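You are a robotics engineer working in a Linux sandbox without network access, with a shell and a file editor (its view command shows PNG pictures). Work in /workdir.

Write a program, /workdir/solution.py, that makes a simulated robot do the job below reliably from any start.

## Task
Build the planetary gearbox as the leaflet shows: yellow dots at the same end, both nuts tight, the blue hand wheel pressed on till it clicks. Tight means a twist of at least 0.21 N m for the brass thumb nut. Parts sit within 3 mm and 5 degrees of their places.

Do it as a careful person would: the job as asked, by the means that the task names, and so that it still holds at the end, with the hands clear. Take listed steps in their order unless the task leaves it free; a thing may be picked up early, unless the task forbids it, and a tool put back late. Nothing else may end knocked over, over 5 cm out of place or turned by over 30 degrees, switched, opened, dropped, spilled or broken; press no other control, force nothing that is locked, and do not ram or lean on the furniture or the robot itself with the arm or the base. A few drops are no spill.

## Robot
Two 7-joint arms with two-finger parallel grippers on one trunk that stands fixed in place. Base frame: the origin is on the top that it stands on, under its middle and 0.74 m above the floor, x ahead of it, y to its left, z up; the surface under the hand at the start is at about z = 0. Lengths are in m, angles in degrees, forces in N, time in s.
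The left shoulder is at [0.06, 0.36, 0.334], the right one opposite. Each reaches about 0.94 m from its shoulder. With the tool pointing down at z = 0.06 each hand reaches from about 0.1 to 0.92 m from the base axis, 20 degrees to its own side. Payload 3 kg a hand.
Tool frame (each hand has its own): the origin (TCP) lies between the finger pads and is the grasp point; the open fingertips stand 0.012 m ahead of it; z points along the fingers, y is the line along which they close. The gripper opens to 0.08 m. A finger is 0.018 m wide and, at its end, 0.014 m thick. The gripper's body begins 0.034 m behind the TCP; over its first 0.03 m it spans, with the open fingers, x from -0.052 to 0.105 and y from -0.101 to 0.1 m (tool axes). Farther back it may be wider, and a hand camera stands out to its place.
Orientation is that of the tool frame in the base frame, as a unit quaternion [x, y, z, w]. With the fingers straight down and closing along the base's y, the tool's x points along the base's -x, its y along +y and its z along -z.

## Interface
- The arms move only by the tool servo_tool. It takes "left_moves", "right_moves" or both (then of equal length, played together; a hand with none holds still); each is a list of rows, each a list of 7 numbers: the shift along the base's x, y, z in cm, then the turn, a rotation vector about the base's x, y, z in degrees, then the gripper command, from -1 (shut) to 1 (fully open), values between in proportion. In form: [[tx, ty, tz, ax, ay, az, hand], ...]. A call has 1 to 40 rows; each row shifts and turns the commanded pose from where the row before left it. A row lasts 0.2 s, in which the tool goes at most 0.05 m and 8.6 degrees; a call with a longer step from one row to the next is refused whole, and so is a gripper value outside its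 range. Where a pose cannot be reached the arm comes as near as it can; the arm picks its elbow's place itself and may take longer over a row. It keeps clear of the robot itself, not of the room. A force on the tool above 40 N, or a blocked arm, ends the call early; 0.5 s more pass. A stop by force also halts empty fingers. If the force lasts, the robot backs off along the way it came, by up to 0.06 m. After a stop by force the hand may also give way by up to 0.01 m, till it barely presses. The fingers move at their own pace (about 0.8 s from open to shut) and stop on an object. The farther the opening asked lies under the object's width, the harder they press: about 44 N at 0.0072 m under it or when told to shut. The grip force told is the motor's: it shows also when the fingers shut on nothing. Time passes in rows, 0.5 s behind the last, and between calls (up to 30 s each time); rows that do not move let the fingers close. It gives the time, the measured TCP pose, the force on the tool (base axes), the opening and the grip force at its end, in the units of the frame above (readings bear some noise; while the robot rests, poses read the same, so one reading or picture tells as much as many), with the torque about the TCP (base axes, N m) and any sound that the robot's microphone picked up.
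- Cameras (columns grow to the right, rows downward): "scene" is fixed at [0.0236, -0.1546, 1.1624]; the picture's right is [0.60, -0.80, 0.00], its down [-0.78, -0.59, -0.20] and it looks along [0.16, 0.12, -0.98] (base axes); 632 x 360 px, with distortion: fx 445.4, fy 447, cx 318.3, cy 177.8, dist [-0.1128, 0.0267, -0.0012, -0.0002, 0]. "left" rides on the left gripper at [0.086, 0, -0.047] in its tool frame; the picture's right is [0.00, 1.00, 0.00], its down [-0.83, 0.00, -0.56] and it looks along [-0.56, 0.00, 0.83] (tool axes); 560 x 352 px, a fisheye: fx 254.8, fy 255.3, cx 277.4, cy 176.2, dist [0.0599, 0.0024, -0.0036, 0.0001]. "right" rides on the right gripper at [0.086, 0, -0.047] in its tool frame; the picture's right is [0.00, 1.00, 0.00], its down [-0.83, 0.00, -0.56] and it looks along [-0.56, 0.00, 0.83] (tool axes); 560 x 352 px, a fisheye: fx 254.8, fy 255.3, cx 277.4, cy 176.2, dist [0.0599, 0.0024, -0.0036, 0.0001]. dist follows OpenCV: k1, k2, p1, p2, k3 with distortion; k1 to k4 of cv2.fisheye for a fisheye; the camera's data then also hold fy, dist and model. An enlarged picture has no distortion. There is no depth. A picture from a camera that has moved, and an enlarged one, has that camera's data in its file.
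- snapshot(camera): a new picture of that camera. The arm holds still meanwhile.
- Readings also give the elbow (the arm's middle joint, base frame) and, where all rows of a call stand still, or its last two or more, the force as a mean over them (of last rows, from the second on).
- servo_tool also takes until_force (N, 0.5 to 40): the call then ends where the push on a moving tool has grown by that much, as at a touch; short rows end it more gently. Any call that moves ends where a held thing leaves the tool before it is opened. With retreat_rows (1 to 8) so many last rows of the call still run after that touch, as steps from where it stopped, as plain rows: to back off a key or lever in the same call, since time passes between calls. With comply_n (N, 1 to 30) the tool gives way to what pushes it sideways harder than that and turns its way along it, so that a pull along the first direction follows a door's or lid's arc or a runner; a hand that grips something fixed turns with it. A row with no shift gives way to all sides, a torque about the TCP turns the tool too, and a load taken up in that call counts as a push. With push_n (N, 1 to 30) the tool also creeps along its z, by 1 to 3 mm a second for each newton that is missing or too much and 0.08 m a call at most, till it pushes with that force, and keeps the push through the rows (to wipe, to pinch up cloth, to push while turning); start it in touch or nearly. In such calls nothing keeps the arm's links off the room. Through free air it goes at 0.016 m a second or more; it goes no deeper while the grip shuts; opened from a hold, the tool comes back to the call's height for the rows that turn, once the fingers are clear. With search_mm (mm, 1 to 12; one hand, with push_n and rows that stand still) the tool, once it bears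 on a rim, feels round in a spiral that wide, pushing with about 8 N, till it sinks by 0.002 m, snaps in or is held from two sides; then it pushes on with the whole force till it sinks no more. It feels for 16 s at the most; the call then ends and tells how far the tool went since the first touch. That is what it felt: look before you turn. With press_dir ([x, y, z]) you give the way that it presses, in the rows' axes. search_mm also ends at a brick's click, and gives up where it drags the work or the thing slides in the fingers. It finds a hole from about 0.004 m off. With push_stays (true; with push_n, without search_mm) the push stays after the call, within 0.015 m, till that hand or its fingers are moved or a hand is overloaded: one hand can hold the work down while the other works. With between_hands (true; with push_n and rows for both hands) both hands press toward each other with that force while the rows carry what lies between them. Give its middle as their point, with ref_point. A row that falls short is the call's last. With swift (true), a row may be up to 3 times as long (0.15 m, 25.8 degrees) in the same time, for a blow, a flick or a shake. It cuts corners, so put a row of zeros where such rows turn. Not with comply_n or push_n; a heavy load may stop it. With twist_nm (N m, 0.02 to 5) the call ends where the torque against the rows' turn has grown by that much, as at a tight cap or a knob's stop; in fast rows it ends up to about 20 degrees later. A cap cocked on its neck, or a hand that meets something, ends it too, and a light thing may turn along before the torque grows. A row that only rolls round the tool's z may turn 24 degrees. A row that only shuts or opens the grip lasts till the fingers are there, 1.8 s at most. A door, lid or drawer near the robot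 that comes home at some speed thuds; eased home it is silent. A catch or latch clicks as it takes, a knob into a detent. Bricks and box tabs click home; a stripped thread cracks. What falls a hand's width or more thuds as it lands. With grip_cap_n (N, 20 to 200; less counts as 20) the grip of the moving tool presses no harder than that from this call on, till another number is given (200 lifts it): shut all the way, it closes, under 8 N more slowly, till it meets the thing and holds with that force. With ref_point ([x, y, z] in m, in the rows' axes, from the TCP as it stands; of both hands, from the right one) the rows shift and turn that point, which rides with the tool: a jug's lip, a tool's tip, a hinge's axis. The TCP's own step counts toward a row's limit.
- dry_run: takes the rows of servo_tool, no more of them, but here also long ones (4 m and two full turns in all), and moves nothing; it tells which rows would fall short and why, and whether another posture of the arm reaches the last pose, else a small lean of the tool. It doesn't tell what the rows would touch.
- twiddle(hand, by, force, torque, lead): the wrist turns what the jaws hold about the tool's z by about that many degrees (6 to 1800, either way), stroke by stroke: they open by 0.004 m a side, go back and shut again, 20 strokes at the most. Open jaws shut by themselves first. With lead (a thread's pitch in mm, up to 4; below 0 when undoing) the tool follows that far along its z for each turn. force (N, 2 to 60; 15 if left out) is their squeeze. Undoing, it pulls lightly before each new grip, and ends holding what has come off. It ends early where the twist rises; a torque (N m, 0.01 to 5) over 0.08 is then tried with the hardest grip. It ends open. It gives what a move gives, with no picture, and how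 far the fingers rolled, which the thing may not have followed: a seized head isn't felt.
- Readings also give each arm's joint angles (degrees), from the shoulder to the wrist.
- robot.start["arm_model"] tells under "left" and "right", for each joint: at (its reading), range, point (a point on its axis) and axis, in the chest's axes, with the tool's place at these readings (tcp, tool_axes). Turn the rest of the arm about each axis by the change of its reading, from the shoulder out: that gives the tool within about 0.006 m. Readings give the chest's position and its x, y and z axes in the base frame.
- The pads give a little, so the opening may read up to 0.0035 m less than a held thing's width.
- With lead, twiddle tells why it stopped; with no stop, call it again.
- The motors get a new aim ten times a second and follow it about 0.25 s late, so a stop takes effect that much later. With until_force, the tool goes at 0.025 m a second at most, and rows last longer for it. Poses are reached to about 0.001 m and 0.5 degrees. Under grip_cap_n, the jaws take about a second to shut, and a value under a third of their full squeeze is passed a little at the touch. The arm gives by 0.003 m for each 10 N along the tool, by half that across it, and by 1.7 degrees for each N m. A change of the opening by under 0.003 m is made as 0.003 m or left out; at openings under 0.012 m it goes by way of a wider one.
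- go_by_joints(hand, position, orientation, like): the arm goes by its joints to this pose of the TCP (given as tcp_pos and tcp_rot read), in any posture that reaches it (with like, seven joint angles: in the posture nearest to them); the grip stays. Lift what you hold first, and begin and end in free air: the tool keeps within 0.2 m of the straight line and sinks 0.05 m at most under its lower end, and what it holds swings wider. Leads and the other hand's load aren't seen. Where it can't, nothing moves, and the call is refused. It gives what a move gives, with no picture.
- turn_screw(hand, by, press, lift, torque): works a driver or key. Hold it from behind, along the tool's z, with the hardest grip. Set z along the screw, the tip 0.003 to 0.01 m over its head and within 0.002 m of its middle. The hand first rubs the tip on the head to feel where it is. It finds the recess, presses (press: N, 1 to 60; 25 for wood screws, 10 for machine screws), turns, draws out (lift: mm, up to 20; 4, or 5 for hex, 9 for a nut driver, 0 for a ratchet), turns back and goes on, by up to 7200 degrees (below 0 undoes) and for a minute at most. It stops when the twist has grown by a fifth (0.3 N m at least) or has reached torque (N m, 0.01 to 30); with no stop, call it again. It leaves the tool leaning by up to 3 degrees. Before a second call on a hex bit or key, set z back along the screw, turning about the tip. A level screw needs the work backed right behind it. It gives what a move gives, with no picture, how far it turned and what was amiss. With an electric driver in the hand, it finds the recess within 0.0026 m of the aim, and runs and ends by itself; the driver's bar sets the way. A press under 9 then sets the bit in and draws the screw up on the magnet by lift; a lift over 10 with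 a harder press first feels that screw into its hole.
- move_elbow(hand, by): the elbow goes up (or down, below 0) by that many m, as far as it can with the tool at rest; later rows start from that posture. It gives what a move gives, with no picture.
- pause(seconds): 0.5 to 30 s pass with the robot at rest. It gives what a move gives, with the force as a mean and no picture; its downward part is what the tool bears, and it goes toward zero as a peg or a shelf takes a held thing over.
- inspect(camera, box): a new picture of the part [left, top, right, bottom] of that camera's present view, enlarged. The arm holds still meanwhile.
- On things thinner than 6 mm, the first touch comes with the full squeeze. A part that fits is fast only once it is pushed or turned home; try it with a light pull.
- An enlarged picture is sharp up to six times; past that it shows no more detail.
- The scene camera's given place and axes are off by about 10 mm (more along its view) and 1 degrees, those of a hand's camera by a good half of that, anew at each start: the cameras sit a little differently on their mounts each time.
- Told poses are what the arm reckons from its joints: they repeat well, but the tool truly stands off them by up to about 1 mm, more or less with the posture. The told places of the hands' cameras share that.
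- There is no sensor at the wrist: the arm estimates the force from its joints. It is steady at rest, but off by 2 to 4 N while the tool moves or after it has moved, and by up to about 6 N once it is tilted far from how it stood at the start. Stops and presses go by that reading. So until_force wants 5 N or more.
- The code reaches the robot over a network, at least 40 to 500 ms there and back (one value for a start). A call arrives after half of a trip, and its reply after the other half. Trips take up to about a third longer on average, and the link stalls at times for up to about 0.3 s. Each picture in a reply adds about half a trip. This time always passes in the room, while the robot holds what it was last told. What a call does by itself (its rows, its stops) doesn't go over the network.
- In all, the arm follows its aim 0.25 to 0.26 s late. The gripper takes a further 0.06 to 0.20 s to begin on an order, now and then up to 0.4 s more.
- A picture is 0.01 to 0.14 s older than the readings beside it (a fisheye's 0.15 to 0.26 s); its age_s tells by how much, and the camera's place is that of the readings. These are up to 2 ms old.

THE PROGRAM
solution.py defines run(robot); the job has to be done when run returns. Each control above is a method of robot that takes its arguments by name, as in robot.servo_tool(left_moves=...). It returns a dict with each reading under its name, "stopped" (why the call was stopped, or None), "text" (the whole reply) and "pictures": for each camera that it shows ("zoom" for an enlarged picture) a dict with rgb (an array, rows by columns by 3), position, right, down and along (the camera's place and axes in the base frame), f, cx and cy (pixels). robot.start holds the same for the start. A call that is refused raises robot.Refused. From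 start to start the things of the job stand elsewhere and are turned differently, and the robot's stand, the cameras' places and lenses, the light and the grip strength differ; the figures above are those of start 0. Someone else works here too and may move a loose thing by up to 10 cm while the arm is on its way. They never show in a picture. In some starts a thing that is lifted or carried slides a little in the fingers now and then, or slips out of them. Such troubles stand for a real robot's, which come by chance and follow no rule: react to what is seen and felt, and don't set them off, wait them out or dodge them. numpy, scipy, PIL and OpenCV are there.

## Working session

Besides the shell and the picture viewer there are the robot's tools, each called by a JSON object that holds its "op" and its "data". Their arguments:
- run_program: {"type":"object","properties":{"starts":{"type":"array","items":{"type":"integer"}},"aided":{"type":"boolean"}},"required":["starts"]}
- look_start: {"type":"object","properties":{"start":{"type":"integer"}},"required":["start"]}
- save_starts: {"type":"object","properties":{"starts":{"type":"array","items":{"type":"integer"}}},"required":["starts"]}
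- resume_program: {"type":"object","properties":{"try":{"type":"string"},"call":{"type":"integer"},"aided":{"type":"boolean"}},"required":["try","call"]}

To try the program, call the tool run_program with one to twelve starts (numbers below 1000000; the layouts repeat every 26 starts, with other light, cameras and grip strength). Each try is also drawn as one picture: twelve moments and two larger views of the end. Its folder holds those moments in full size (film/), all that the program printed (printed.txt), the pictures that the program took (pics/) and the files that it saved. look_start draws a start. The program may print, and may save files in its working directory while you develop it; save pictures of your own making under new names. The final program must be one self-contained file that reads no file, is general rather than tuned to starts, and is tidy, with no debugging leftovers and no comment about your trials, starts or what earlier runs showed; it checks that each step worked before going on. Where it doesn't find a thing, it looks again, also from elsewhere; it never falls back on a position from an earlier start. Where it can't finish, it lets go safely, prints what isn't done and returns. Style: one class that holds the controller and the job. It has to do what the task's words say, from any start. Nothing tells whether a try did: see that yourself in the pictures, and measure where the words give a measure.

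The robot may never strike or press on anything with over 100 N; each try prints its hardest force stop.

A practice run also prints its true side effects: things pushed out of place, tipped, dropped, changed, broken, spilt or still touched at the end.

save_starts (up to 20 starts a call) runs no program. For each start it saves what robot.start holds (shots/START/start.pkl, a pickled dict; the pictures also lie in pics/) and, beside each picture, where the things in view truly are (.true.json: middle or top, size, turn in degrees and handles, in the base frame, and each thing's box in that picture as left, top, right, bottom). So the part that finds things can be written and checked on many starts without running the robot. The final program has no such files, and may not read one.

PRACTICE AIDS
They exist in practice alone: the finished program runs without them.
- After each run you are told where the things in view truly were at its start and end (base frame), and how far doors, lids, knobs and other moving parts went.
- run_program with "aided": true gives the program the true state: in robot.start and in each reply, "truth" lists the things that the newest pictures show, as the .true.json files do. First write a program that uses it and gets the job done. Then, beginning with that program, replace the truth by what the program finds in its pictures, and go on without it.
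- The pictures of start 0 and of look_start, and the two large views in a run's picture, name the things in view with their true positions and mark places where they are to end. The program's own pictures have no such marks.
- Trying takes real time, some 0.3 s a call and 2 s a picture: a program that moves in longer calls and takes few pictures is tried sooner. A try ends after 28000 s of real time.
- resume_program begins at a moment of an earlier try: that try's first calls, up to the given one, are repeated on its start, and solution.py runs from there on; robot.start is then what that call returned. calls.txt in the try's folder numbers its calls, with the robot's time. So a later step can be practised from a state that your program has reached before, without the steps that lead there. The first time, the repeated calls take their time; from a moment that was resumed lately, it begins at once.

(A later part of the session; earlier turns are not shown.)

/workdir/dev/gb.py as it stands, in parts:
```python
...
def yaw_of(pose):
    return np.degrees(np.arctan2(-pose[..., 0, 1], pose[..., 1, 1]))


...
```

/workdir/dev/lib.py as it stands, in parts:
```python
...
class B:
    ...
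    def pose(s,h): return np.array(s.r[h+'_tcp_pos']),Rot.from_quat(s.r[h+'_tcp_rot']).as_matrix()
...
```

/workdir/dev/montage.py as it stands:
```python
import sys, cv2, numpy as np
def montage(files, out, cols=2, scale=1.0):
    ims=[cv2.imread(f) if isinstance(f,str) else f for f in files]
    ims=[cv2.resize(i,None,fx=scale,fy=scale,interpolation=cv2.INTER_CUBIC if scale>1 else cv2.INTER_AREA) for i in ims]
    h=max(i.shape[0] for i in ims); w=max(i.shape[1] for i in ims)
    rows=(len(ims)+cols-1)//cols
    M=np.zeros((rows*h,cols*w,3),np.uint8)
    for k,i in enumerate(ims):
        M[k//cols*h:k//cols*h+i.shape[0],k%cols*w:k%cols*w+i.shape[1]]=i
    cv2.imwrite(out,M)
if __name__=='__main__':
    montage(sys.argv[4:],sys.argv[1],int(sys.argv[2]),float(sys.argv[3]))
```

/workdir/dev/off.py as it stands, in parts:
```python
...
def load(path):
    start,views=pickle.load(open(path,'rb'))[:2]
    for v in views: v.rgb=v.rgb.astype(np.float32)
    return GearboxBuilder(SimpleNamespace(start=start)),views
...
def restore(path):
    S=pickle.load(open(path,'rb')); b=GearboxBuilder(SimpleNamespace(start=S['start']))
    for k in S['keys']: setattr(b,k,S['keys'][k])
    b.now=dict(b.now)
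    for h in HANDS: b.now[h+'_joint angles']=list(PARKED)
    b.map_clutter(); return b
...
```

```bash
cd /workdir; cat src/b_motion.py
```

```text
Stuck = RuntimeError


class GearboxBuilder:
    """The controller of both arms, and the job."""

    def __init__(self, robot):
        self.robot = robot
        self.now = robot.start
        self.random = np.random.default_rng(0)
        self.arms = {hand: self.arm_of(hand) for hand in HANDS}
        self.loose = []      # parts seen on the table
        self.fitted = []     # (kind, pose on the base) of what is built
        self.base = None
        self.seen, self.bare = np.zeros((2, *MAP_SHAPE), bool)
        self.clutter = None  # distances to whatever is neither table nor a part
        self.views = []      # the wide views of the table
        self.last_seen = []  # where a part went missing
        self.dropped = False  # whether anything has slipped out of the fingers
        self.refused = []    # (hand, posture) that did not work for the present step
        self.foot_room = FOOT_ROOM[0]
        self.first_yaw = 0.0  # of the grips that are tried
        self.known_seats = {}
        self.regrips = 0     # how often the present step's part was gripped anew after it slid
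        self.wall_x, self.wall_y = 0.70, -0.52

    def note(self, *words):
        pass

    # ------------------------------------------------------------ kinematics

    def arm_of(self, hand):
        """Link lengths, camera and state of one arm."""
        model = self.now['arm_model'][hand]
        points = np.array(model['point'] + [model['tcp']]) + self.now['chest position']
        axes, signs, links = np.eye(3), [], []
        for i, name in enumerate(JOINT_AXES):
            signs.append(np.sign(axes[:, 'xyz'.index(name)] @ model['axis'][i]))
            axes = axes @ turn(name, signs[i] * model['at'][i])
            links.append(axes.T @ (points[i + 1] - points[i]))
        lens = self.now['pictures'][hand]
        offset = (lens['position'] - self.now[hand + '_tcp_pos']) @ self.camera_axes(lens) @ CAMERA_TURN.T
        return SimpleNamespace(
            shoulder=points[0], signs=np.array(signs), links=np.array(links), limits=np.array(model['range']),
            tool=axes.T @ np.array(model['tool_axes']).T, lens=lens, told_mount=frame(offset, CAMERA_TURN),
            mount=frame(offset, CAMERA_TURN), aim=self.tool(hand), opening=0.08, load=None, pivot=np.zeros(3))

    def tool(self, hand):
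        return frame(self.now[hand + '_tcp_pos'], Rotation.from_quat(self.now[hand + '_tcp_rot']).as_matrix())

    def joints(self, hand):
        return np.array(self.now[hand + '_joint angles'])

    def link_poses(self, hand, joints):
        """Poses of the seven links and the tool, for rows of joint angles."""
        arm = self.arms[hand]
        angles = np.atleast_2d(joints) * arm.signs
        axes, point, poses = np.eye(3), arm.shoulder, []
        for i, name in enumerate(JOINT_AXES):
            axes = axes @ turn(name, angles[:, i])
            poses.append(frame(point, axes))
            point = point + axes @ arm.links[i]
        return np.stack(poses + [frame(point, axes @ arm.tool)], 1)

    def solutions(self, hand, pose):
        """All postures that reach a tool pose, for a fine sweep of the last joint."""
        arm = self.arms[hand]
        upper, fore = arm.links[1] + arm.links[2], arm.links[3] + arm.links[4]
        roll = np.arange(*arm.limits[6], 2.0) * arm.signs[6]
        flange = pose[:3, :3] @ arm.tool.T
        wrist = flange @ turn('z', -roll)
        span = pose[:3, 3] - flange @ arm.links[6] - wrist @ arm.links[5] - arm.shoulder
        a, b = length(upper), length(fore)
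        with np.errstate(invalid='ignore', divide='ignore'):
            elbow = np.degrees(np.arccos((length(span) ** 2 - a * a - b * b) / (2 * a * b))
                               + np.arctan2(upper[0], upper[2]) - np.arctan2(fore[0], fore[2]))
            bend = turn('y', elbow)
            own, span, pin = unit(upper + bend @ fore), unit(span), wrist[:, :, 1]
            along, slant = (bend[:, :, 2] * own).sum(1), (pin * span).sum(1)
            across = pin - slant[:, None] * span
            swing = np.arccos(-along * slant / (np.sqrt(1 - along ** 2) * length(across)))[:, None]
            own_side, across, found = unit(bend[:, :, 2] - along[:, None] * own), unit(across), []
            for way in (1, -1):
                side = np.cos(swing) * across + way * np.sin(swing) * np.cross(span, across)
                top = (np.stack([span, side, np.cross(span, side)], 2)
                       @ np.stack([own, own_side, np.cross(own, own_side)], 1))
                rest = transposed(top @ bend) @ wrist
                for flip in (1, -1):
                    found.append(np.c_[np.degrees(np.c_[
                        np.arctan2(flip * top[:, 1, 2], flip * top[:, 0, 2]), flip * np.arccos(top[:, 2, 2]),
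                        np.arctan2(flip * top[:, 2, 1], -flip * top[:, 2, 0]), np.radians(elbow),
                        np.arctan2(-rest[:, 0, 1], rest[:, 1, 1]), np.arctan2(-rest[:, 2, 0], rest[:, 2, 2])]), roll])
            middle = arm.limits.mean(1)
            joints = (np.concatenate(found) * arm.signs - middle + 180) % 360 - 180 + middle
            return joints[self.limit_room(hand, joints) > 1.5]

    def limit_room(self, hand, joints):
        limits = self.arms[hand].limits
        return np.minimum(joints - limits[:, 0], limits[:, 1] - joints).min(-1)

    def rates(self, hand, joints):
        """How the tool shifts and turns (0.3 m to the radian) with each joint, for rows of joint angles."""
        poses = self.link_poses(hand, joints)
        axes = np.stack([poses[:, i, :3, 'xyz'.index(name)] for i, name in enumerate(JOINT_AXES)], 1)
        return np.concatenate([np.cross(axes, poses[:, 7:, :3, 3] - poses[:, :7, :3, 3]), 0.3 * axes], 2)

    def agility(self, hand, joints):
        """How far postures are from one in which the tool cannot move some way."""
        rates = self.rates(hand, joints)
        return np.sqrt(np.abs(np.linalg.eigvalsh(transposed(rates) @ rates)[:, 0]))

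    def follow(self, hand, joints, pose):
        """The posture near another that reaches a pose close by; the last joint takes what it can."""
        ease = np.array([1, 1, 1, 1, 1, 1, 10]) * self.arms[hand].signs
        for _ in range(3):
            tool = self.link_poses(hand, joints)[0, 7]
            miss = np.r_[(pose - tool)[:3, 3], 0.3 * tool[:3, :3] @ difference(tool, pose)[3:]]
            joints = joints + np.abs(ease) * np.degrees(np.linalg.pinv(self.rates(hand, joints)[0].T * ease) @ miss)
        return joints

    def usable(self, hand, joints):
        """Which postures are sound and unlike those that were refused."""
        joints = np.atleast_2d(joints)
        good = (joints[:, 5] < 140) & (joints[:, 3] > 32) & (self.agility(hand, joints) > 0.05)
        for side, bad in self.refused:
            good &= (side != hand) | (length(joints - bad) > 25)
        return good

    # ------------------------------------------------------------ clearance

    @staticmethod
    def other(hand):
        return HANDS[1 - HANDS.index(hand)]

    @staticmethod
    def hand_points(opening):
        finger = FINGER_POINTS + [0, opening / 2, 0]
        return np.concatenate([BODY_POINTS, finger, finger * [1, -1, 1]])

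    @staticmethod
    def columns_of(kind, pose):
        """The upright columns that hold a part at a pose."""
        columns, slant = PARTS[kind].columns, length(pose[:2, 2])
        half = (columns[:, 4] - columns[:, 3]) / 2
        middles = carry(pose, np.c_[columns[:, :2], columns[:, 3] + half])
        rise = half * abs(pose[2, 2]) + columns[:, 2] * slant
        return np.c_[middles[:, :2], np.hypot(columns[:, 2], half * slant), middles[:, 2] - rise, middles[:, 2] + rise]

    def columns(self, without=None):
        """The columns of all known parts."""
        things = [(part.kind, part.pose) for part in self.loose if part is not without]
        if self.base is not None:
            things += [('base', self.base)] + [(kind, self.base @ seat) for kind, seat in self.fitted]
        return np.concatenate([np.empty((0, 5))] + [self.columns_of(*thing) for thing in things])

    def ball_centres(self, poses):
        links = poses[:, ARM_LINKS]
        return np.einsum('nkij,kj->nki', links[..., :3, :3], ARM_BALLS[:, 1:4]) + links[..., :3, 3]

    def robot_balls(self, hand, other_joints=None):
        """Balls that cover what this hand's arm must keep off: mast, feet and the other arm."""
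        other = self.other(hand)
        poses = self.link_poses(other, self.joints(other) if other_joints is None else other_joints)
        gripper = carry(poses[0, 7], np.array([[0, -0.06, -0.03], [0, 0, -0.03], [0, 0.06, -0.03], [0.07, 0, -0.06]]))
        feet = [FOOT_BALLS + [*self.arms[side].shoulder[:2], 0, 0] for side in HANDS]
        return np.concatenate([MAST_BALLS, np.c_[self.ball_centres(poses)[0], ARM_BALLS[:, 4]],
                               np.c_[gripper, np.full(4, 0.055)], *feet])

    @staticmethod
    def ball_gap(points, radii, balls):
        """Least gap between balls and each row of points."""
        flat = points.reshape(-1, 3)
        reach = balls[:, 3:] + np.max(radii) + 0.06
        balls = balls[((balls[:, :3] > flat.min(0) - reach) & (balls[:, :3] < flat.max(0) + reach)).all(1)]
        if not len(balls):
            return np.full(len(points), 0.06)
        return ((cdist(flat, balls[:, :3]) - balls[:, 3]).min(1).reshape(points.shape[:2]) - radii).min(1)

    @staticmethod
    def column_gap(points, radii, columns):
        """Least gap between columns, taken as reaching down to the table, and each row of points."""
        flat = points.reshape(-1, 3)
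        reach = np.max(radii) + 0.06
        low, high = flat.min(0) - reach, flat.max(0) + reach
        near = (columns[:, :2] + columns[:, 2:3] > low[:2]) & (columns[:, :2] - columns[:, 2:3] < high[:2])
        columns = columns[near.all(1) & (columns[:, 4] > low[2])]
        if not len(columns):
            return np.full(len(points), 0.06)
        beside, above = cdist(flat[:, :2], columns[:, :2]) - columns[:, 2], flat[:, 2:] - columns[:, 4]
        gap = np.where((beside > 0) & (above > 0), np.hypot(beside, above), np.maximum(beside, above))
        return (gap.min(1).reshape(points.shape[:2]) - radii).min(1)

    def foot_gap(self, points, radii):
        """Least gap between each row of points and the room that the robot keeps round the feet of its arms."""
        return self.column_gap(points, radii, np.array([[*arm.shoulder[:2], self.foot_room, 0, 0.155]
                                                        for arm in self.arms.values()]))

    def robot_gap(self, hand, points, radii, other_joints=None):
        """Least gap between each row of points and the rest of the robot, less the room that it keeps round itself."""
        balls = self.robot_balls(hand, other_joints)
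        balls[len(MAST_BALLS):, 3] += 0.01
        return np.minimum(self.ball_gap(points, radii, balls), self.foot_gap(points, radii))

    def room_gap(self, points, radii):
        """Least gap between the walls or the clutter on the table and each row of points."""
        x, y, z = np.moveaxis(points, -1, 0)
        gap = np.minimum(np.minimum(self.wall_x - x, x + 0.45), y - self.wall_y)
        if self.clutter is None:
            near = np.minimum(z - 0.12, np.maximum((z - LEAFLET_SLOPE * (x - 0.485)) / 2, z - 0.3))
        else:
            cells = (points.reshape(-1, 3) - [*MAP_CORNER, 0]).T / (2 * MAP_CELL)
            near = ndimage.map_coordinates(self.clutter, cells, order=1, mode='nearest').reshape(z.shape)
            near += np.maximum(np.maximum(z - 0.4, -x), 0)
        return (np.minimum(gap, near) - radii).min(1)

    def hand_gap(self, hand, poses, opening, columns, other_joints=None):
        """Gaps of the gripper at some poses: to the parts, and to the room and the robot."""
        points = carry(poses, self.hand_points(opening))
        table = points[:, :len(BODY_POINTS), 2].min(1)
        robot = self.robot_gap(hand, points, 0, other_joints)
        return np.minimum(self.column_gap(points, 0, columns), table), np.minimum(self.room_gap(points, 0), robot)

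    def arm_gap(self, hand, joints, other_joints=None):
        """Gap of the arm's links to the room, the parts and the rest of the robot."""
        centres, radii = self.ball_centres(self.link_poses(hand, joints)), ARM_BALLS[:, 4]
        moving, outer, inner = ARM_LINKS > 1, ARM_LINKS > 3, ARM_LINKS < 2
        own = length(centres[:, outer, None] - centres[:, None, inner]) - radii[outer, None] - radii[inner]
        return np.min([self.room_gap(centres[:, moving], radii[moving]), own.min((1, 2)) - 0.018,
                       self.robot_gap(hand, centres[:, moving], radii[moving], other_joints),
                       3 * self.column_gap(centres[:, outer], radii[outer], self.columns()) + 0.006,
                       (centres[..., 2] - radii).min(1) - 0.02], 0)

    def travel_gap(self, hand, joints):
        """Gap of the whole arm and its load in free air."""
        arm = self.arms[hand]
        tools = self.link_poses(hand, joints)[:, 7]
        points = self.hand_points(arm.opening)[::3]
        if arm.load:
            columns = PARTS[arm.load.kind].columns
            rim = columns[:, None, :3] * [1, 1, 0] + columns[:, None, 2:3] * heading(np.arange(0, 360, 30))
            points = np.r_[points, carry(arm.load.pose, rim.reshape(-1, 3))]
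        points = carry(tools, points)
        return np.min([self.arm_gap(hand, joints), self.room_gap(points, 0), points[..., 2].min(1) - 0.05,
                       self.robot_gap(hand, points, 0),
                       self.column_gap(points, 0, self.columns())], 0)

    # ------------------------------------------------------------ planning

    def posture(self, hand, poses, other_joints=None):
        """The best (cost, joints) at the first pose from which the arm can follow the others, or None."""
        first = trail = cost = None
        for pose in poses:
            joints = self.solutions(hand, pose)
            joints = joints[self.usable(hand, joints)]
            if len(joints):
                gap = self.arm_gap(hand, joints, other_joints)
                joints, gap = joints[gap > 0.008], gap[gap > 0.008]
            if not len(joints):
                return None
            strain = (np.clip(1 - self.limit_room(hand, joints) / 20, 0, 1) ** 2
                      + 2 * np.clip(1 - gap / 0.04, 0, 1) ** 2 + np.clip(1 - joints[:, 3] / 70, 0, 1)
                      + 3 * np.clip(1 - self.agility(hand, joints) / 0.1, 0, 1) ** 2 + 4 * (np.abs(joints[:, 4]) > 110))
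            if first is None:
                first, trail = joints, joints
                cost = (strain + length(joints[:, [0, 2, 4]] * [0.3, 1, 1]) / 150
                        + length(joints - self.joints(hand)) / 500)
                continue
            steps = cdist(trail, joints)
            nearest, fits = steps.argmin(1), steps.min(1) < 40
            if not fits.any():
                return None
            first, trail, cost = first[fits], joints[nearest][fits], (cost + strain[nearest] / len(poses))[fits]
        return cost.min(), first[cost.argmin()]

    def way_is_free(self, hand, a, b):
        count = int(np.abs(b - a).max() / 2.5) + 3
        gap = self.travel_gap(hand, np.linspace(a, b, count))
        tips = self.link_poses(hand, np.linspace(a, b, count))[:, 7, :3, 3]
        straight = length(np.cross(tips - tips[0], unit(tips[-1] - tips[0]))).max() < 0.17
        wanted = np.minimum(0.02, np.minimum(gap[0] + 0.15 * length(tips - tips[0]),
                                             gap[-1] + 0.15 * length(tips - tips[-1])) - 0.004)
        return (gap > wanted).all() and straight and tips[:, 2].min() > tips[[0, -1], 2].min() - 0.04

    def route(self, hand, goal, direct=True):
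        """Postures that lead to the goal through free air, or None."""
        start = self.joints(hand)
        if direct and self.way_is_free(hand, start, goal):
            return [goal]
        from_start, to_goal = [[start]], [[goal]]
        for attempt in range(160):
            spread = min(attempt / 60, 1.0)
            ends = [side[self.random.integers(len(side))][-1] for side in (from_start, to_goal)]
            share = 0.5 + spread * self.random.uniform(-0.5, 0.5)
            via = ends[0] + share * (ends[1] - ends[0]) + spread * self.random.normal(0, 20, 7) * (attempt % 2)
            if not attempt % 2:
                tips = self.link_poses(hand, [*ends, via])[:, 7]
                place = tips[0, :3, 3] + share * (tips[1, :3, 3] - tips[0, :3, 3]) + spread * self.random.normal(0, 0.08, 3)
                place[2] = tips[:2, 2, 3].min() + 0.02 + 0.3 * spread * self.random.random()
                options = self.solutions(hand, frame(place, tips[2, :3, :3]))
                if not len(options):
                    continue
                via = options[length(options - via).argmin()]
            if self.limit_room(hand, via) < 3 or not self.usable(hand, via)[0] or self.travel_gap(hand, via)[0] < 0.02:
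                continue
            links = []
            for side in (from_start, to_goal):
                nearest = sorted(side, key=lambda way: length(way[-1] - via) + 60 * len(way))[:2]
                way = next((way for way in nearest if self.way_is_free(hand, way[-1], via)), None)
                if way:
                    links.append(way + [via])
                    side.append(links[-1])
            if len(links) == 2:
                return links[0][1:] + links[1][-2::-1]
        return None

    # ------------------------------------------------------------ moving

    def take_reply(self, hand, reply):
        """Keeps a move's readings, and tells why it was stopped, if it was."""
        self.now = reply
        if reply['stopped']:
            self.arms[hand].aim = self.tool(hand)
        return reply['stopped']

    def go_by_route(self, hand, goal):
        """Takes the arm by its joints to a posture, and tells whether it got there."""
        for attempt in range(3):
            route = self.route(hand, goal, direct=attempt == 0)
            if route is None:
                break
            try:
                for joints in route:
                    pose = self.link_poses(hand, joints)[0, 7]
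                    reply = self.robot.go_by_joints(
                        hand=hand, position=pose[:3, 3].tolist(), like=joints.tolist(),
                        orientation=Rotation.from_matrix(pose[:3, :3]).as_quat().tolist())
                    self.arms[hand].aim = pose
                    if self.take_reply(hand, reply):
                        self.refused.append((hand, joints))
                        return False
                return True
            except self.robot.Refused:
                self.refused.append((hand, joints))
        return False

    def travel(self, hand, goal):
        """Takes the arm through free air to a posture, and tells whether it got there.

        Close to the foot of an arm, the last of the way goes straight down.
        """
        if np.abs(goal - self.joints(hand)).max() < 0.5:
            return True
        pose, points = self.link_poses(hand, goal)[0, 7], self.hand_points(0.08)
        above, rise = goal, 0.0
        while self.foot_gap(carry(raised(pose, rise)[None], points), 0)[0] < 0.012:
            rise += 0.02
            above = self.follow(hand, above, raised(pose, rise))
        there = self.limit_room(hand, above) > 1 and self.go_by_route(hand, above)
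        if there and rise:
            there = self.can_reach(hand, pose) and not self.move(hand, pose, 0.1, rest=1)
        if not there:
            self.refused.append((hand, goal))
        return there

    def can_reach(self, hand, pose):
        """Asks the robot whether the tool can go straight to a pose; if not, keeps farther from a foot near it."""
        if 'fall short' not in self.robot.dry_run(**{hand + '_moves': self.rows(hand, pose, 0.1)})['text']:
            return True
        self.refused.append((hand, self.joints(hand)))
        gap = self.foot_gap(carry(pose[None], self.hand_points(self.arms[hand].opening)), 0)[0]
        self.note('cannot reach', gap * 1000, self.foot_room * 1000)
        if gap + self.foot_room < FOOT_ROOM[1] + 2 * MM:
            self.foot_room += max(gap - MM, MM)
        return False

    def start_afresh(self):
        """Forgets which postures did not work, and tries other grips."""
        self.refused, self.foot_room, self.known_seats = [], FOOT_ROOM[0], {}
        self.first_yaw = (self.first_yaw + 3.8) % 10

    def rows(self, hand, pose, speed=0.15):
        """Rows that take the commanded pose straight to another."""
        arm = self.arms[hand]
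        shift = pose[:3, 3] - arm.aim[:3, 3]
        twist = Rotation.from_matrix(pose[:3, :3] @ arm.aim[:3, :3].T).as_rotvec(degrees=True)
        count = int(np.clip(np.ceil(max(length(shift) / (0.2 * speed), length(twist) / 8)), 1, 36))
        return [[*(100 * shift / count).tolist(), *(twist / count).tolist(), arm.opening / 0.04 - 1]] * count

    def still(self, hand, count):
        return [[0] * 6 + [self.arms[hand].opening / 0.04 - 1]] * count

    def servo(self, hand, rows, **options):
        """Plays rows, and tells why they were stopped, if they were."""
        arm = self.arms[hand]
        for row in rows:
            arm.aim = frame(arm.aim[:3, 3] + np.array(row[:3]) / 100,
                            Rotation.from_rotvec(row[3:6], degrees=True).as_matrix() @ arm.aim[:3, :3])
        return self.take_reply(hand, self.robot.servo_tool(**{hand + '_moves': rows}, **options))

    def move(self, hand, pose, speed=0.15, rest=0, **options):
        return self.servo(hand, self.rows(hand, pose, speed) + self.still(hand, rest), **options)

    def park(self, hand):
        return np.abs(self.joints(hand) - PARKED).max() < 8 or self.travel(hand, PARKED)
```

```bash
cd /workdir; cat src/c_vision.py src/e_plan.py; sed -n 470,560p runs/060_start1008/calls.txt | cut -c1-170
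```

```text
    # ------------------------------------------------------------ pictures

    @staticmethod
    def camera_axes(picture):
        return np.c_[picture['right'], picture['down'], picture['along']]

    def pixels(self, hand, tool, points):
        """Where points lie in the whole (fisheye) picture of a hand's camera."""
        lens = self.arms[hand].lens
        seen = carry(inverse(tool @ self.arms[hand].mount), points)
        off = np.arctan2(length(seen[..., :2]), seen[..., 2])
        off = off * np.polyval([*lens['dist'][3::-1], 1], np.minimum(off, 1.4) ** 2)
        return off[..., None] * unit(seen[..., :2]) * [lens['f'], lens['fy']] + [lens['cx'], lens['cy']]

    def look(self, hand, centre, radius):
        """An enlarged picture of a ball of space."""
        arm, tool = self.arms[hand], self.tool(hand)
        size = np.array(arm.lens['rgb'].shape[1::-1])
        middle = self.pixels(hand, tool, np.array([centre]))[0]
        half = np.clip(arm.lens['f'] * np.arctan2(radius, length((tool @ arm.mount)[:3, 3] - centre)), 40, 150)
        middle = np.clip(middle, [half + 30, half], size - [half + 30, half])
        reply = self.robot.inspect(camera=hand, box=[int(v) for v in (*(middle - half), *(middle + half))])
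        picture = reply['pictures']['zoom']
        tool = frame(self.tool(hand)[:3, 3], self.camera_axes(picture) @ CAMERA_TURN.T)
        return SimpleNamespace(hand=hand, tool=tool, rgb=picture['rgb'].astype(np.float32), f=picture['f'],
                               centre=np.array([picture['cx'], picture['cy']]), opening=self.now[hand + '_width'],
                               joints={side: self.joints(side) for side in HANDS}, slopes={})

    def camera(self, view):
        return view.tool @ self.arms[view.hand].mount

    def project(self, view, points):
        seen = carry(inverse(self.camera(view)), points)
        return view.f * seen[..., :2] / np.maximum(seen[..., 2:], 0.01) + view.centre

    def on_level(self, view, pixels, z):
        """The points at height z that pixels show."""
        camera = self.camera(view)
        rays = (pixels - view.centre) / view.f @ camera[:3, :2].T + camera[:3, 2]
        return camera[:3, 3] + rays * (z - camera[2, 3]) / np.minimum(rays[..., 2:], -0.05)

    def scale(self, view, point):
        """Pixels to the metre at a point."""
        return view.f / max(carry(inverse(self.camera(view)), point[None])[0, 2], 0.02)

    @staticmethod
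    def sample(image, pixels, outside=0.0):
        pixels = pixels.astype(np.float32)
        return cv2.remap(image, pixels[..., 0], pixels[..., 1], cv2.INTER_LINEAR, borderValue=[outside] * 4)

    @staticmethod
    def slopes(image, blur):
        """Edge directions as doubled angles, of length one at a clear edge and zero on plain ground."""
        smooth = cv2.GaussianBlur(image, (0, 0), blur)
        u, v = cv2.Sobel(smooth, -1, 1, 0), cv2.Sobel(smooth, -1, 0, 1)
        uu, vv, uv = (u * u).sum(2), (v * v).sum(2), (u * v).sum(2)
        floor = 8 * np.nanmedian((uu + vv)[::3, ::3]) + 20
        return np.nan_to_num(np.dstack([uu - vv, 2 * uv]) / (uu + vv + floor)[..., None])

    def from_above(self, view, z, corner, cell, cells):
        """The picture laid onto the level z, with x along its rows; NaN where it shows nothing."""
        grid = lattice(corner[0] + cell * np.arange(cells[0]), corner[1] + cell * np.arange(cells[1]), [z])
        middle = self.on_level(view, np.array(view.rgb.shape[1::-1]) / 2, z)
        smooth = cv2.GaussianBlur(view.rgb, (0, 0), max(0.4 * cell * self.scale(view, middle), 0.3))
        return self.sample(smooth, self.project(view, grid).reshape(*cells, 2), np.nan)

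    # ------------------------------------------------------------ fitting shapes

    @staticmethod
    def in_sight(points, eye, columns):
        """Which points an eye sees past some upright columns."""
        rays, free = eye - points, np.ones(len(points), bool)
        for x, y, radius, foot, top in columns:
            enter, leave = np.sort(np.clip(([[foot], [top]] - points[:, 2]) / rays[:, 2], 0, 1), 0)
            away = [x, y] - points[:, :2]
            nearest = np.clip((away * rays[:, :2]).sum(1) / (length(rays[:, :2]) ** 2 + 1e-12), enter, leave)
            free &= (leave <= enter) | (length(away - nearest[:, None] * rays[:, :2]) > radius)
        return free

    def visible_edges(self, view, kind, pose, blockers=()):
        """The edge samples of a part that this view can show."""
        part, eye = PARTS[kind], self.camera(view)[:3, 3]
        edges, own_eye = part.edges, carry(inverse(pose), eye[None])[0]
        if part.fallen:
            aside = unit(np.cross(own_eye, [0, 0, 1]))
            edges = np.r_[edges, [[*(way * radius * aside[:2]), z, 0, 0, 1, ALWAYS] for way in (-1, 1)
                                  for _, _, radius, foot, top in part.columns for z in np.arange(foot + MM, top - MM, MM)]]
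        facing = (np.cross(edges[:, 3:6], [0, 0, 1]) * (own_eye - edges[:, :3])).sum(1)
        points = carry(pose, edges[:, :3])
        pixels = self.project(view, points)
        tips = carry(view.tool, np.array([[0, s * (view.opening / 2 + y), z] for s in (-1, 1)
                                          for y, z in ((0.009, 0.003), (0.016, -0.015))]))
        fingers = np.c_[tips[:, :2], np.full(4, 0.0105), tips[:, 2] - 0.01, tips[:, 2] + 0.01]
        return edges[(edges[:, 6] * facing >= 0) & ((pixels > 4) & (pixels < np.array(view.rgb.shape[1::-1]) - 5)).all(1)
                     & self.in_sight(edges[:, :3], own_eye, part.screens)
                     & self.in_sight(points, eye, np.concatenate([fingers, *blockers]))]

    def outline(self, view, edges, pose):
        """Pixels and normals of edge samples."""
        pixels = self.project(view, carry(pose, edges[:, :3]))
        along = unit(self.project(view, carry(pose, edges[:, :3] + 1e-4 * edges[:, 3:6])) - pixels)
        return pixels, along[:, ::-1] * [1, -1]

    def slopes_of(self, view, blur):
        """The edge directions of a view, kept for later searches."""
        blur = max(round(4 * blur) / 4, 1.0)
        if blur not in view.slopes:
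            view.slopes[blur] = self.slopes(view.rgb, blur)
        return view.slopes[blur]

    def search(self, views, kind, guesses, reach, grain, blockers=()):
        """Slides each guess on its level by up to reach; gives the pose whose edges fit the views best, and its score."""
        best, count = SimpleNamespace(kind=kind, pose=guesses[0], score=-1.0), int(reach / grain)
        scales = [self.scale(view, carry(guesses[0], PARTS[kind].edges[:, :3]).mean(0)) for view in views]
        steps = grain * scales[0] * lattice(*[np.arange(-count, count + 1)] * 2)
        for guess in guesses:
            shown = [self.visible_edges(view, kind, guess, blockers) for view in views]
            if max(map(len, shown)) < 12:
                continue
            middle = carry(guess, np.concatenate(shown)[:, :3]).mean(0, keepdims=True)
            places, scores = self.on_level(views[0], self.project(views[0], middle) + steps, middle[0, 2]), 0
            for view, scale, edges in [each for each in zip(views, scales, shown) if len(each[2])]:
                pixels, normals = self.outline(view, edges, guess)
                doubled = np.c_[normals[:, 0] ** 2 - normals[:, 1] ** 2, 2 * normals.prod(1)]
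                shifts = self.project(view, places) - self.project(view, middle)
                scores += (self.sample(self.slopes_of(view, grain * scale), shifts[:, None] + pixels) * doubled).sum((1, 2))
            scores /= sum(len(edges) + 20 for edges in shown)
            if scores.max() > best.score:
                best.pose, best.score = shifted(guess, places[scores.argmax()] - middle[0]), scores.max()
        return best

    def edge_offsets(self, view, pixels, normals, width):
        """How far along each normal the nearest clear edge lies, and how clear it is."""
        steps = np.arange(-width - 1.5, width + 1.6, 0.5)
        points = pixels[:, None] + steps[:, None] * normals[:, None]
        along = normals[:, None, ::-1] * [1, -1]
        profile = np.mean([self.sample(view.rgb, points + k * along) for k in (-3, -1.5, 0, 1.5, 3)], 0)
        slope, steps = length(profile[:, 3:] - profile[:, :-3]), (steps[3:] + steps[:-3]) / 2
        peaks = (slope[:, 1:-1] >= slope[:, :-2]) & (slope[:, 1:-1] > slope[:, 2:])
        best = (peaks * slope[:, 1:-1] * np.exp(-(steps[1:-1] / width) ** 2)).argmax(1)
        rows = np.arange(len(pixels))
        before, peak, after = (slope[rows, best + k] for k in range(3))
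        offsets = steps[best + 1] + np.clip(0.25 * (before - after) / np.minimum(before - 2 * peak + after, -1e-6), -0.5, 0.5)
        noise = np.median(length(view.rgb[::4, 2::4][:, :-1] - view.rgb[::4, ::4][:, :-1])) * 0.45 + 0.5
        return offsets, np.clip(peak / noise / 3 - 0.5, 0, 1) * peaks[rows, best]

    def refine(self, view, kind, pose, spread, prior=None, blockers=(), width=1.5 * MM):
        """Fits a pose to the picture's edges.

        spread tells how far (m and degrees, on the part's axes) it may lie from the prior.
        Gives the pose, the share of the edges that were found and the weight matrix of the fit.
        """
        prior = pose if prior is None else prior
        stiffness = np.diag(1 / np.r_[spread[:3], np.radians(spread[3:])] ** 2)
        fit = SimpleNamespace(kind=kind, pose=pose, support=0.0, weight=np.zeros((6, 6)))
        scale = self.scale(view, carry(pose, PARTS[kind].edges[:, :3]).mean(0))
        fine = max(1.5, 0.3 * MM * scale)
        for reach in np.geomspace(max(width * scale, fine), fine, 5):
            edges = self.visible_edges(view, kind, fit.pose, blockers)
            if len(edges) < 12:
                return fit
            pixels, normals = self.outline(view, edges, fit.pose)
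            offsets, clear = self.edge_offsets(view, pixels, normals, reach)
            slopes = np.stack([((self.project(view, carry(nudged(fit.pose, step), edges[:, :3])) - pixels)
                                * normals).sum(1) / 1e-5 for step in 1e-5 * np.eye(6)], 1)
            step, strayed = np.zeros(6), difference(prior, fit.pose)
            for _ in range(4):
                misses = (offsets - slopes @ step) / (reach / 2)
                weights = clear / (1 + misses ** 2) ** 2 / reach ** 2
                fit.weight = slopes.T @ (weights[:, None] * slopes)
                step = np.linalg.solve(fit.weight + stiffness, slopes.T @ (weights * offsets) - stiffness @ strayed)
            fit.pose = nudged(fit.pose, step)
            fit.support = np.mean(clear * (np.abs(misses) < 1.8))
        return fit


    # ------------------------------------------------------------ choosing grips

    @staticmethod
    def is_round(kind):
        return PARTS[kind].fallen or not PARTS[kind].mark[1][0]

    def grips(self, kind, lean):
        """Tool poses on a part's own axes; a leaning tool keeps its fingertips as high, and over the part's middle."""
        slant, yaws = np.radians(lean), self.first_yaw + np.arange(0, 360, 10.0)
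        height = PARTS[kind].grip[1] + 12 * (np.cos(slant) - 1) + 9 * abs(np.sin(slant))
        ahead = max(15 * np.sin(slant) - 10 * np.cos(slant), 0.0)
        poses = pointing_down((ahead * heading(yaws) + [0, 0, height]) * MM, yaws, lean)
        if self.is_round(kind):
            return poses
        fingers = carry(poses, self.hand_points(PARTS[kind].grip[0] * MM))
        clear = self.column_gap(fingers, 0, np.array(BRIDGE_COLUMNS) * MM) > 1.5 * MM
        return poses[clear & (np.abs(np.sin(np.radians(yaws))) < (0.65 if lean else 0.77))]

    @staticmethod
    def wide_opening(kind):
        return min(0.08, (PARTS[kind].grip[0] + 16) * MM)

    @staticmethod
    def slack_opening(kind):
        return (PARTS[kind].grip[0] + 6) * MM

    def stations(self, hand, tools, opening, columns, rise, slide=0.0):
        """Of some tool poses, those that the arm can go down to from above, or to within slide."""
        stop, (parts, room) = np.zeros(len(tools)), self.hand_gap(hand, tools, opening, columns, PARKED)
        for height in np.arange(2 * MM, slide + MM, 2 * MM):
            blocked = parts < 2 * MM
            if blocked.any():
                stop[blocked] = height
                parts[blocked] = self.hand_gap(hand, raised(tools[blocked], height), opening, columns, PARKED)[0]
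        room = np.minimum(room, self.hand_gap(hand, raised(tools, rise), opening, columns, PARKED)[1])
        found = {}
        for k in np.flatnonzero((parts > 1.2 * MM) & (room > 3 * MM)):
            best = self.posture(hand, [raised(tools[k], rise), raised(tools[k], stop[k])], PARKED)
            if best:
                tight = 2 * max(0, 1 - parts[k] / 0.012) ** 2 + 3 * max(0, 1 - room[k] / 0.025) ** 2
                found[k] = SimpleNamespace(cost=best[0] + tight + stop[k] / 0.02, joints=best[1], tool=tools[k], stop=stop[k])
        return found

    def table_stations(self, hand, part, grips):
        return self.stations(hand, part.pose @ grips, self.wide_opening(part.kind), self.columns(without=part), OVER_TABLE)

    def seat_stations(self, hand, step, grips):
        return self.stations(hand, self.base @ step.seat @ grips, self.slack_opening(step.kind), self.columns(),
                             OVER_POSTS - step.seat[2, 3], step.slide)

    def screwing_station(self, step):
        """The hand and the station with most room to turn a nut, upright wherever that can be."""
        options = []
        for lean in LEANS:
            grips = self.grips(step.kind, lean)
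            for hand in HANDS:
                found = self.seat_stations(hand, step, grips)
                for k, station in found.items():
                    room = sum(np.cumprod([(k + way * n) % len(grips) in found for n in range(1, 12)]).sum()
                               for way in (1, -1))
                    station.hand, station.grip = hand, grips[k]
                    options += [(station.cost + 80 / room + abs(lean) / 5, station)] if room >= 2 else []
            if min([cost for cost, _ in options] + [np.inf]) < 10 + abs(lean) / 5:
                break
        if not options:
            raise Stuck('no hand has room to turn a nut')
        return min(options, key=lambda option: option[0])[1]

    def seats(self, hand, step, lean):
        """The stations at a step's seat for one hand and lean, kept till the next plan is made."""
        if (hand, lean) not in self.known_seats:
            self.known_seats[hand, lean] = self.seat_stations(hand, step, self.grips(step.kind, lean))
            for station in self.known_seats[hand, lean].values():
                station.cost += (lean / 15) ** 2
        return self.known_seats[hand, lean]

    def easiest_seat(self, step):
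        """About the least that a station at a step's seat costs."""
        least = np.inf
        for lean in LEANS:
            for hand in HANDS:
                if least > 3 + (lean / 15) ** 2:
                    least = min([least] + [station.cost for station in self.seats(hand, step, lean).values()])
        return least

    def plan(self, parts, step):
        """The best way to take up one of some parts: for its seat, or to set it down in a better place first."""
        options, detour = [], max(self.easiest_seat(step), 3) + DETOUR
        for lean in LEANS:
            grips = self.grips(step.kind, lean)
            for part, hand in [(part, hand) for part in parts for hand in self.hands_for(part.pose[:3, 3])]:
                for k, pick in self.table_stations(hand, part, grips).items():
                    onward = min([put.cost + length(pick.joints - put.joints) / 400
                                  for n, put in self.seats(hand, step, lean).items()
                                  if n == k or self.is_round(step.kind)] + [detour])
                    options.append(SimpleNamespace(cost=pick.cost + onward + abs(lean) / 30, part=part, hand=hand,
                                                   grip=grips[k], joints=pick.joints, detour=onward == detour))
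                if min([option.cost for option in options] + [np.inf]) < detour - DETOUR + 1 + abs(lean) / 10:
                    return min(options, key=lambda option: option.cost)
        return min(options, key=lambda option: option.cost, default=None)

    def hemmed_in(self, part):
        """Whether no hand will get at a loose part once the steps before its own are done."""
        own = max(k for k, step in enumerate(STEPS) if step.kind == part.kind)
        present = self.fitted, self.loose
        self.fitted = [(step.kind, step.seat) for step in STEPS[:own]]
        self.loose = [other for other in self.loose if other.kind in [step.kind for step in STEPS[own + 1:]]]
        free = any(self.table_stations(hand, part, self.grips(part.kind, lean))
                   for lean in LEANS for hand in self.hands_for(part.pose[:3, 3]))
        self.fitted, self.loose = present
        return not free

    def holds(self, load):
        """The tool poses on the axes of a held part, for each way that the part may be turned."""
        return upright([0, 0, 0], np.arange(0, 360, 10.0 if self.is_round(load.kind) else 360.0)) @ inverse(load.pose)

    def resting_place(self, hand, step):
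        """A station over free table for the held part, from where it can be taken to its seat, or None."""
        load, options, self.known_seats = self.arms[hand].load, [], {}
        size = PARTS[load.kind].radius
        places = lattice(np.arange(0.16, 0.45, 0.03), np.arange(-0.6, 0.3, 0.03), [0.02])
        free = np.minimum(self.column_gap(places[:, None] * [1, 1, 0], 0, self.columns()) - size,
                          self.robot_gap(hand, places[:, None], 0, PARKED) - size)
        unknown = ndimage.binary_opening(~self.bare & ~self.explained(0.018), iterations=3)
        open_table = MAP_CELL * ndimage.distance_transform_edt(~unknown)
        free = np.minimum(free, open_table[tuple(((places[:, :2] - MAP_CORNER) / MAP_CELL).astype(int).T)] - size)
        handy = length(places[:, :2] - [0.36, -0.1]) - 8 * np.minimum(free, 0.04)
        handy[free < 0.012] = np.inf
        enough = max(self.easiest_seat(step), 3) + 4
        for attempt in range(14):
            if np.isinf(handy.min()) or min([cost for cost, _ in options] + [np.inf]) < enough:
                break
            place = places[handy.argmin()] * [1, 1, 0]
            handy[length(places - place) < 0.05] += 0.3
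            for yaw in (0,) if self.is_round(load.kind) else (0, 90, 180, 270):
                part = SimpleNamespace(kind=load.kind, pose=upright(place, yaw))
                downs = self.table_stations(hand, part, self.holds(load))
                onward = self.plan([part], step) if downs else None
                if onward and not onward.detour:
                    down = min(downs.values(), key=lambda station: station.cost)
                    down.part = part
                    options.append((down.cost + onward.cost, down))
        return min(options, key=lambda option: option[0], default=(0, None))[1]
470 818.4 s servo_tool
471 818.6 s inspect
472 819.6 s dry_run
473 820.9 s servo_tool
474 822.8 s servo_tool
475 824.6 s servo_tool
476 826.4 s servo_tool
477 829.6 s go_by_joints
478 830.5 s servo_tool
479 830.7 s inspect
480 833.1 s inspect
481 833.5 s dry_run
482 835.0 s servo_tool
483 837.5 s servo_tool
484 841.3 s servo_tool
485 844.4 s servo_tool
486 845.5 s servo_tool
487 846.6 s servo_tool
488 850.2 s servo_tool
489 853.1 s servo_tool
490 854.2 s servo_tool
491 855.4 s servo_tool
492 858.5 s servo_tool
493 861.4 s servo_tool
494 862.5 s servo_tool
495 863.7 s servo_tool
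496 867.0 s servo_tool
497 869.9 s servo_tool
498 871.5 s servo_tool
499 872.8 s go_by_joints
500 874.9 s servo_tool
501 876.1 s servo_tool
502 879.9 s go_by_joints
503 881.1 s servo_tool
504 881.3 s inspect
505 884.6 s go_by_joints
506 885.6 s servo_tool
507 885.8 s inspect
508 891.4 s go_by_joints
509 892.4 s servo_tool
510 892.6 s inspect
511 895.7 s go_by_joints
512 899.1 s go_by_joints
513 900.0 s servo_tool
514 900.3 s inspect
515 903.2 s go_by_joints
516 905.2 s go_by_joints
517 906.1 s servo_tool
518 906.4 s inspect
519 909.4 s go_by_joints
520 913.6 s go_by_joints
521 914.5 s servo_tool
522 914.7 s inspect
523 919.3 s go_by_joints
524 922.7 s go_by_joints
525 923.6 s servo_tool
526 923.8 s inspect
527 926.9 s go_by_joints
528 927.8 s servo_tool
529 928.0 s inspect
530 933.8 s go_by_joints
531 934.7 s servo_tool
532 934.9 s inspect
533 938.5 s go_by_joints
534 939.4 s servo_tool
535 939.6 s inspect
536 943.0 s go_by_joints
537 945.5 s go_by_joints
538 946.4 s servo_tool
539 946.6 s inspect
540 951.0 s go_by_joints
541 951.9 s servo_tool
542 952.1 s inspect
543 957.4 s go_by_joints
544 960.2 s go_by_joints
545 961.1 s servo_tool
546 961.3 s inspect
547 964.4 s go_by_joints
548 966.7 s go_by_joints
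549 967.6 s servo_tool
550 967.9 s inspect
551 970.7 s go_by_joints
552 972.8 s go_by_joints
553 973.7 s servo_tool
554 974.0 s inspect
555 977.2 s go_by_joints
```

```bash
cd /workdir; cat dev/job.py | head -30; ls runs/062_start1008 | head -30; cat runs/062_start1008/log.txt | tail -8; cat runs/060_start1008/printed.txt; python3 - <<'E'
import sys; sys.path.insert(0,'dev')
from off import *
b=restore('runs/062_start1008/s0.pkl')
for p in b.loose: print(p.kind,p.pose[:3,3]*1000,yaw_of(p.pose))
print(b.base[:3,3],yaw_of(b.base))
for n in (471,479,480): 
    J=json.load(open(f'runs/060_start1008/pics/{n:03d}_zoom.json')) if glob.glob(f'runs/060_start1008/pics/{n:03d}_zoom.json') else None
    print(n,J and J['position'])
print(sorted(glob.glob('runs/060_start1008/pics/4[6-9]*')))
E
```

```text
import sys; sys.path.insert(0,'/workdir/dev')
from dbg import *
def survey(b):
    b.park('right'); b.park('left')
    b.find_base()
    for hand in ('right','left'):
        b.calibrate(hand); b.note('base',b.base[:3,3]*1000,yaw_of(b.base))
    b.find_parts(); b.note(b.missing(),b.wall_y)
    b.save('s0')
def steps(b,last=19):
    for i in range(len(b.fitted),last):
        b.build(STEPS[i]); b.save(f's{i+1}')
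calls.txt
film
film.png
fit007.jpg
fit010.jpg
fit013.jpg
fit017.jpg
fit020.jpg
fit023.jpg
fit029.jpg
fit032.jpg
fit035.jpg
fit038.jpg
fit041.jpg
fit046.jpg
fit049.jpg
fit052.jpg
fit055.jpg
fit058.jpg
log.txt
pics
printed.txt
s0.pkl
solution.py
view004.pkl
view007.pkl
view010.pkl
view013.pkl
view017.pkl
view020.pkl
[41 67s 61r] calib right [-3.8 -4.8  2.3  1.3  2.2 11.9] [0.97 0.97 0.96 0.98 1.  ] [0.4 0.9 2.7 0.4 0.7]
[41 67s 62r] calib right [-3.8 -4.8  2.3  1.3  2.2 11.9] [0.97 0.97 0.96 0.98 1.  ] [0.4 0.9 2.7 0.5 0.7]
[41 67s 62r] calib right [-3.8 -4.8  2.3  1.3  2.2 11.9] [0.97 0.97 0.96 0.98 1.  ] [0.4 0.9 2.7 0.5 0.7]
[58 106s 92r] calib left [-2.3  0.2 -2.  -3.7  1.   2.4] [0.94 0.93 0.98 0.93 0.99] [0.4 0.7 0.3 0.3 0.6]
[58 106s 92r] calib left [-2.3  0.2 -2.  -3.7  1.   2.4] [0.94 0.92 0.98 0.93 0.99] [0.4 0.7 0.3 0.3 0.6]
[58 106s 93r] calib left [-2.3  0.2 -2.  -3.7  1.   2.4] [0.94 0.92 0.98 0.93 0.99] [0.4 0.7 0.3 0.3 0.6]
[58 106s 103r] survey [] -0.62 [267.3  -82.63] -94.98
[58 106s 103r] saved s0 103
157 s: a sun gear is on.
194 s: a planet gear is on.
232 s: a planet gear is on.
265 s: a planet gear is on.
306 s: a lower ring gear is on.
337 s: a spacer sleeve is on.
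372 s: a spacer sleeve is on.
408 s: a pin bridge is on.
443 s: a planet gear is on.
489 s: a planet gear is on.
520 s: a planet gear is on.
584 s: a upper ring gear is on.
The spacer sleeve slipped out of the fingers.
694 s: a spacer sleeve is on.
The spacer sleeve slipped out of the fingers.
812 s: a spacer sleeve is on.
The bearing bridge slipped out of the fingers.
Stopped, because a bearing bridge was not found. Not done: bearing bridge, ball bearing, thumb nut, thumb nut, hand wheel.
bearing bridge [ 446.62 -191.99    0.  ] -61.27398366753103
lower ring gear [408.52 210.91   0.  ] 2.5285596043549354e-06
upper ring gear [ 424.11 -360.33    0.  ] 5.41009077505088e-05
pin bridge [445.89  -0.56   0.  ] -104.51204817809109
spacer sleeve [ 278.84 -241.23    0.  ] 0.0
spacer sleeve [ 175.65 -248.28    0.  ] 0.0
spacer sleeve [ 201.9  -449.97    0.  ] 0.0
spacer sleeve [ 300.01 -281.8     0.  ] 0.0
thumb nut [ 355.19 -492.58    0.  ] 0.0
thumb nut [ 176.16 -310.07    0.  ] 0.0
planet gear [286.66 205.83   0.  ] 0.0
planet gear [144.86 253.39   0.  ] 0.0
planet gear [252.56 289.29   0.  ] 0.0
planet gear [156.53  29.76   0.  ] 0.0
planet gear [204.99 186.08   0.  ] 0.0
planet gear [205.89 124.16   0.  ] 0.0
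ball bearing [ 85.74 -80.06   0.  ] 0.0
sun gear [266.22  78.49   0.  ] 0.0
hand wheel [326.15  68.35   0.  ] 0.0
[ 0.27 -0.08  0.  ] -94.97896797093138
471 [0.2497, -0.4462, 0.3723]
479 None
480 None
['runs/060_start1008/pics/460_zoom.json', 'runs/060_start1008/pics/460_zoom.png', 'runs/060_start1008/pics/471_zoom.json', 'runs/060_start1008/pics/471_zoom.png', 'runs/060_start1008/pics/476_zoom.json', 'runs/060_start1008/pics/476_zoom.png', 'runs/060_start1008/pics/483_zoom.json', 'runs/060_start1008/pics/483_zoom.png', 'runs/060_start1008/pics/498_zoom.json', 'runs/060_start1008/pics/498_zoom.png']
```

```bash
cd /workdir; ls runs/060_start1008/pics | tr '\n' ' ' | sed 's/_zoom//g; s/[0-9]*\.json//g' | cut -c1-1500; echo; grep -c dry_run runs/060_start1008/calls.txt; head -480 runs/060_start1008/calls.txt | grep -vc dry_run; head -3 runs/060_start1008/calls.txt; cat runs/060_start1008/pics/442_zoom.json
```

```text
000_left 000_left.png 000_right 000_right.png 000_scene 000_scene.png  005.png  008.png  012.png  015.png  021.png  024.png  028.png  032.png  036.png  040.png  044.png  048.png  052.png  059.png  063.png  067.png  071.png  075.png  080.png  091.png  092.png  100.png  104.png  114.png  115.png  125.png  132.png  142.png  143.png  151.png  155.png  165.png  166.png  175.png  181.png  192.png  193.png  194.png  195.png  203.png  207.png  216.png  217.png  225.png  228.png  239.png  240.png  247.png  252.png  260.png  261.png  269.png  272.png  282.png  283.png  292.png  298.png  308.png  309.png  320.png  324.png  333.png  334.png  341.png  345.png  353.png  363.png  372.png  373.png  374.png  375.png  384.png  389.png  402.png  407.png  412.png  416.png  420.png  428.png  437.png  446.png  447.png  454.png  460.png  471.png  476.png  483.png  498.png  506.png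  507.png  518.png  521.png  529.png  530.png  555.png  559.png  562.png  566.png  570.png  574.png  578.png  581.png  585.png  588.png  592.png  595.png  599.png  603.png  607.png 

38
443
1 2.0 s go_by_joints
2 4.4 s go_by_joints
3 5.3 s servo_toolcat: runs/060_start1008/pics/442_zoom.json: No such file or directory
```

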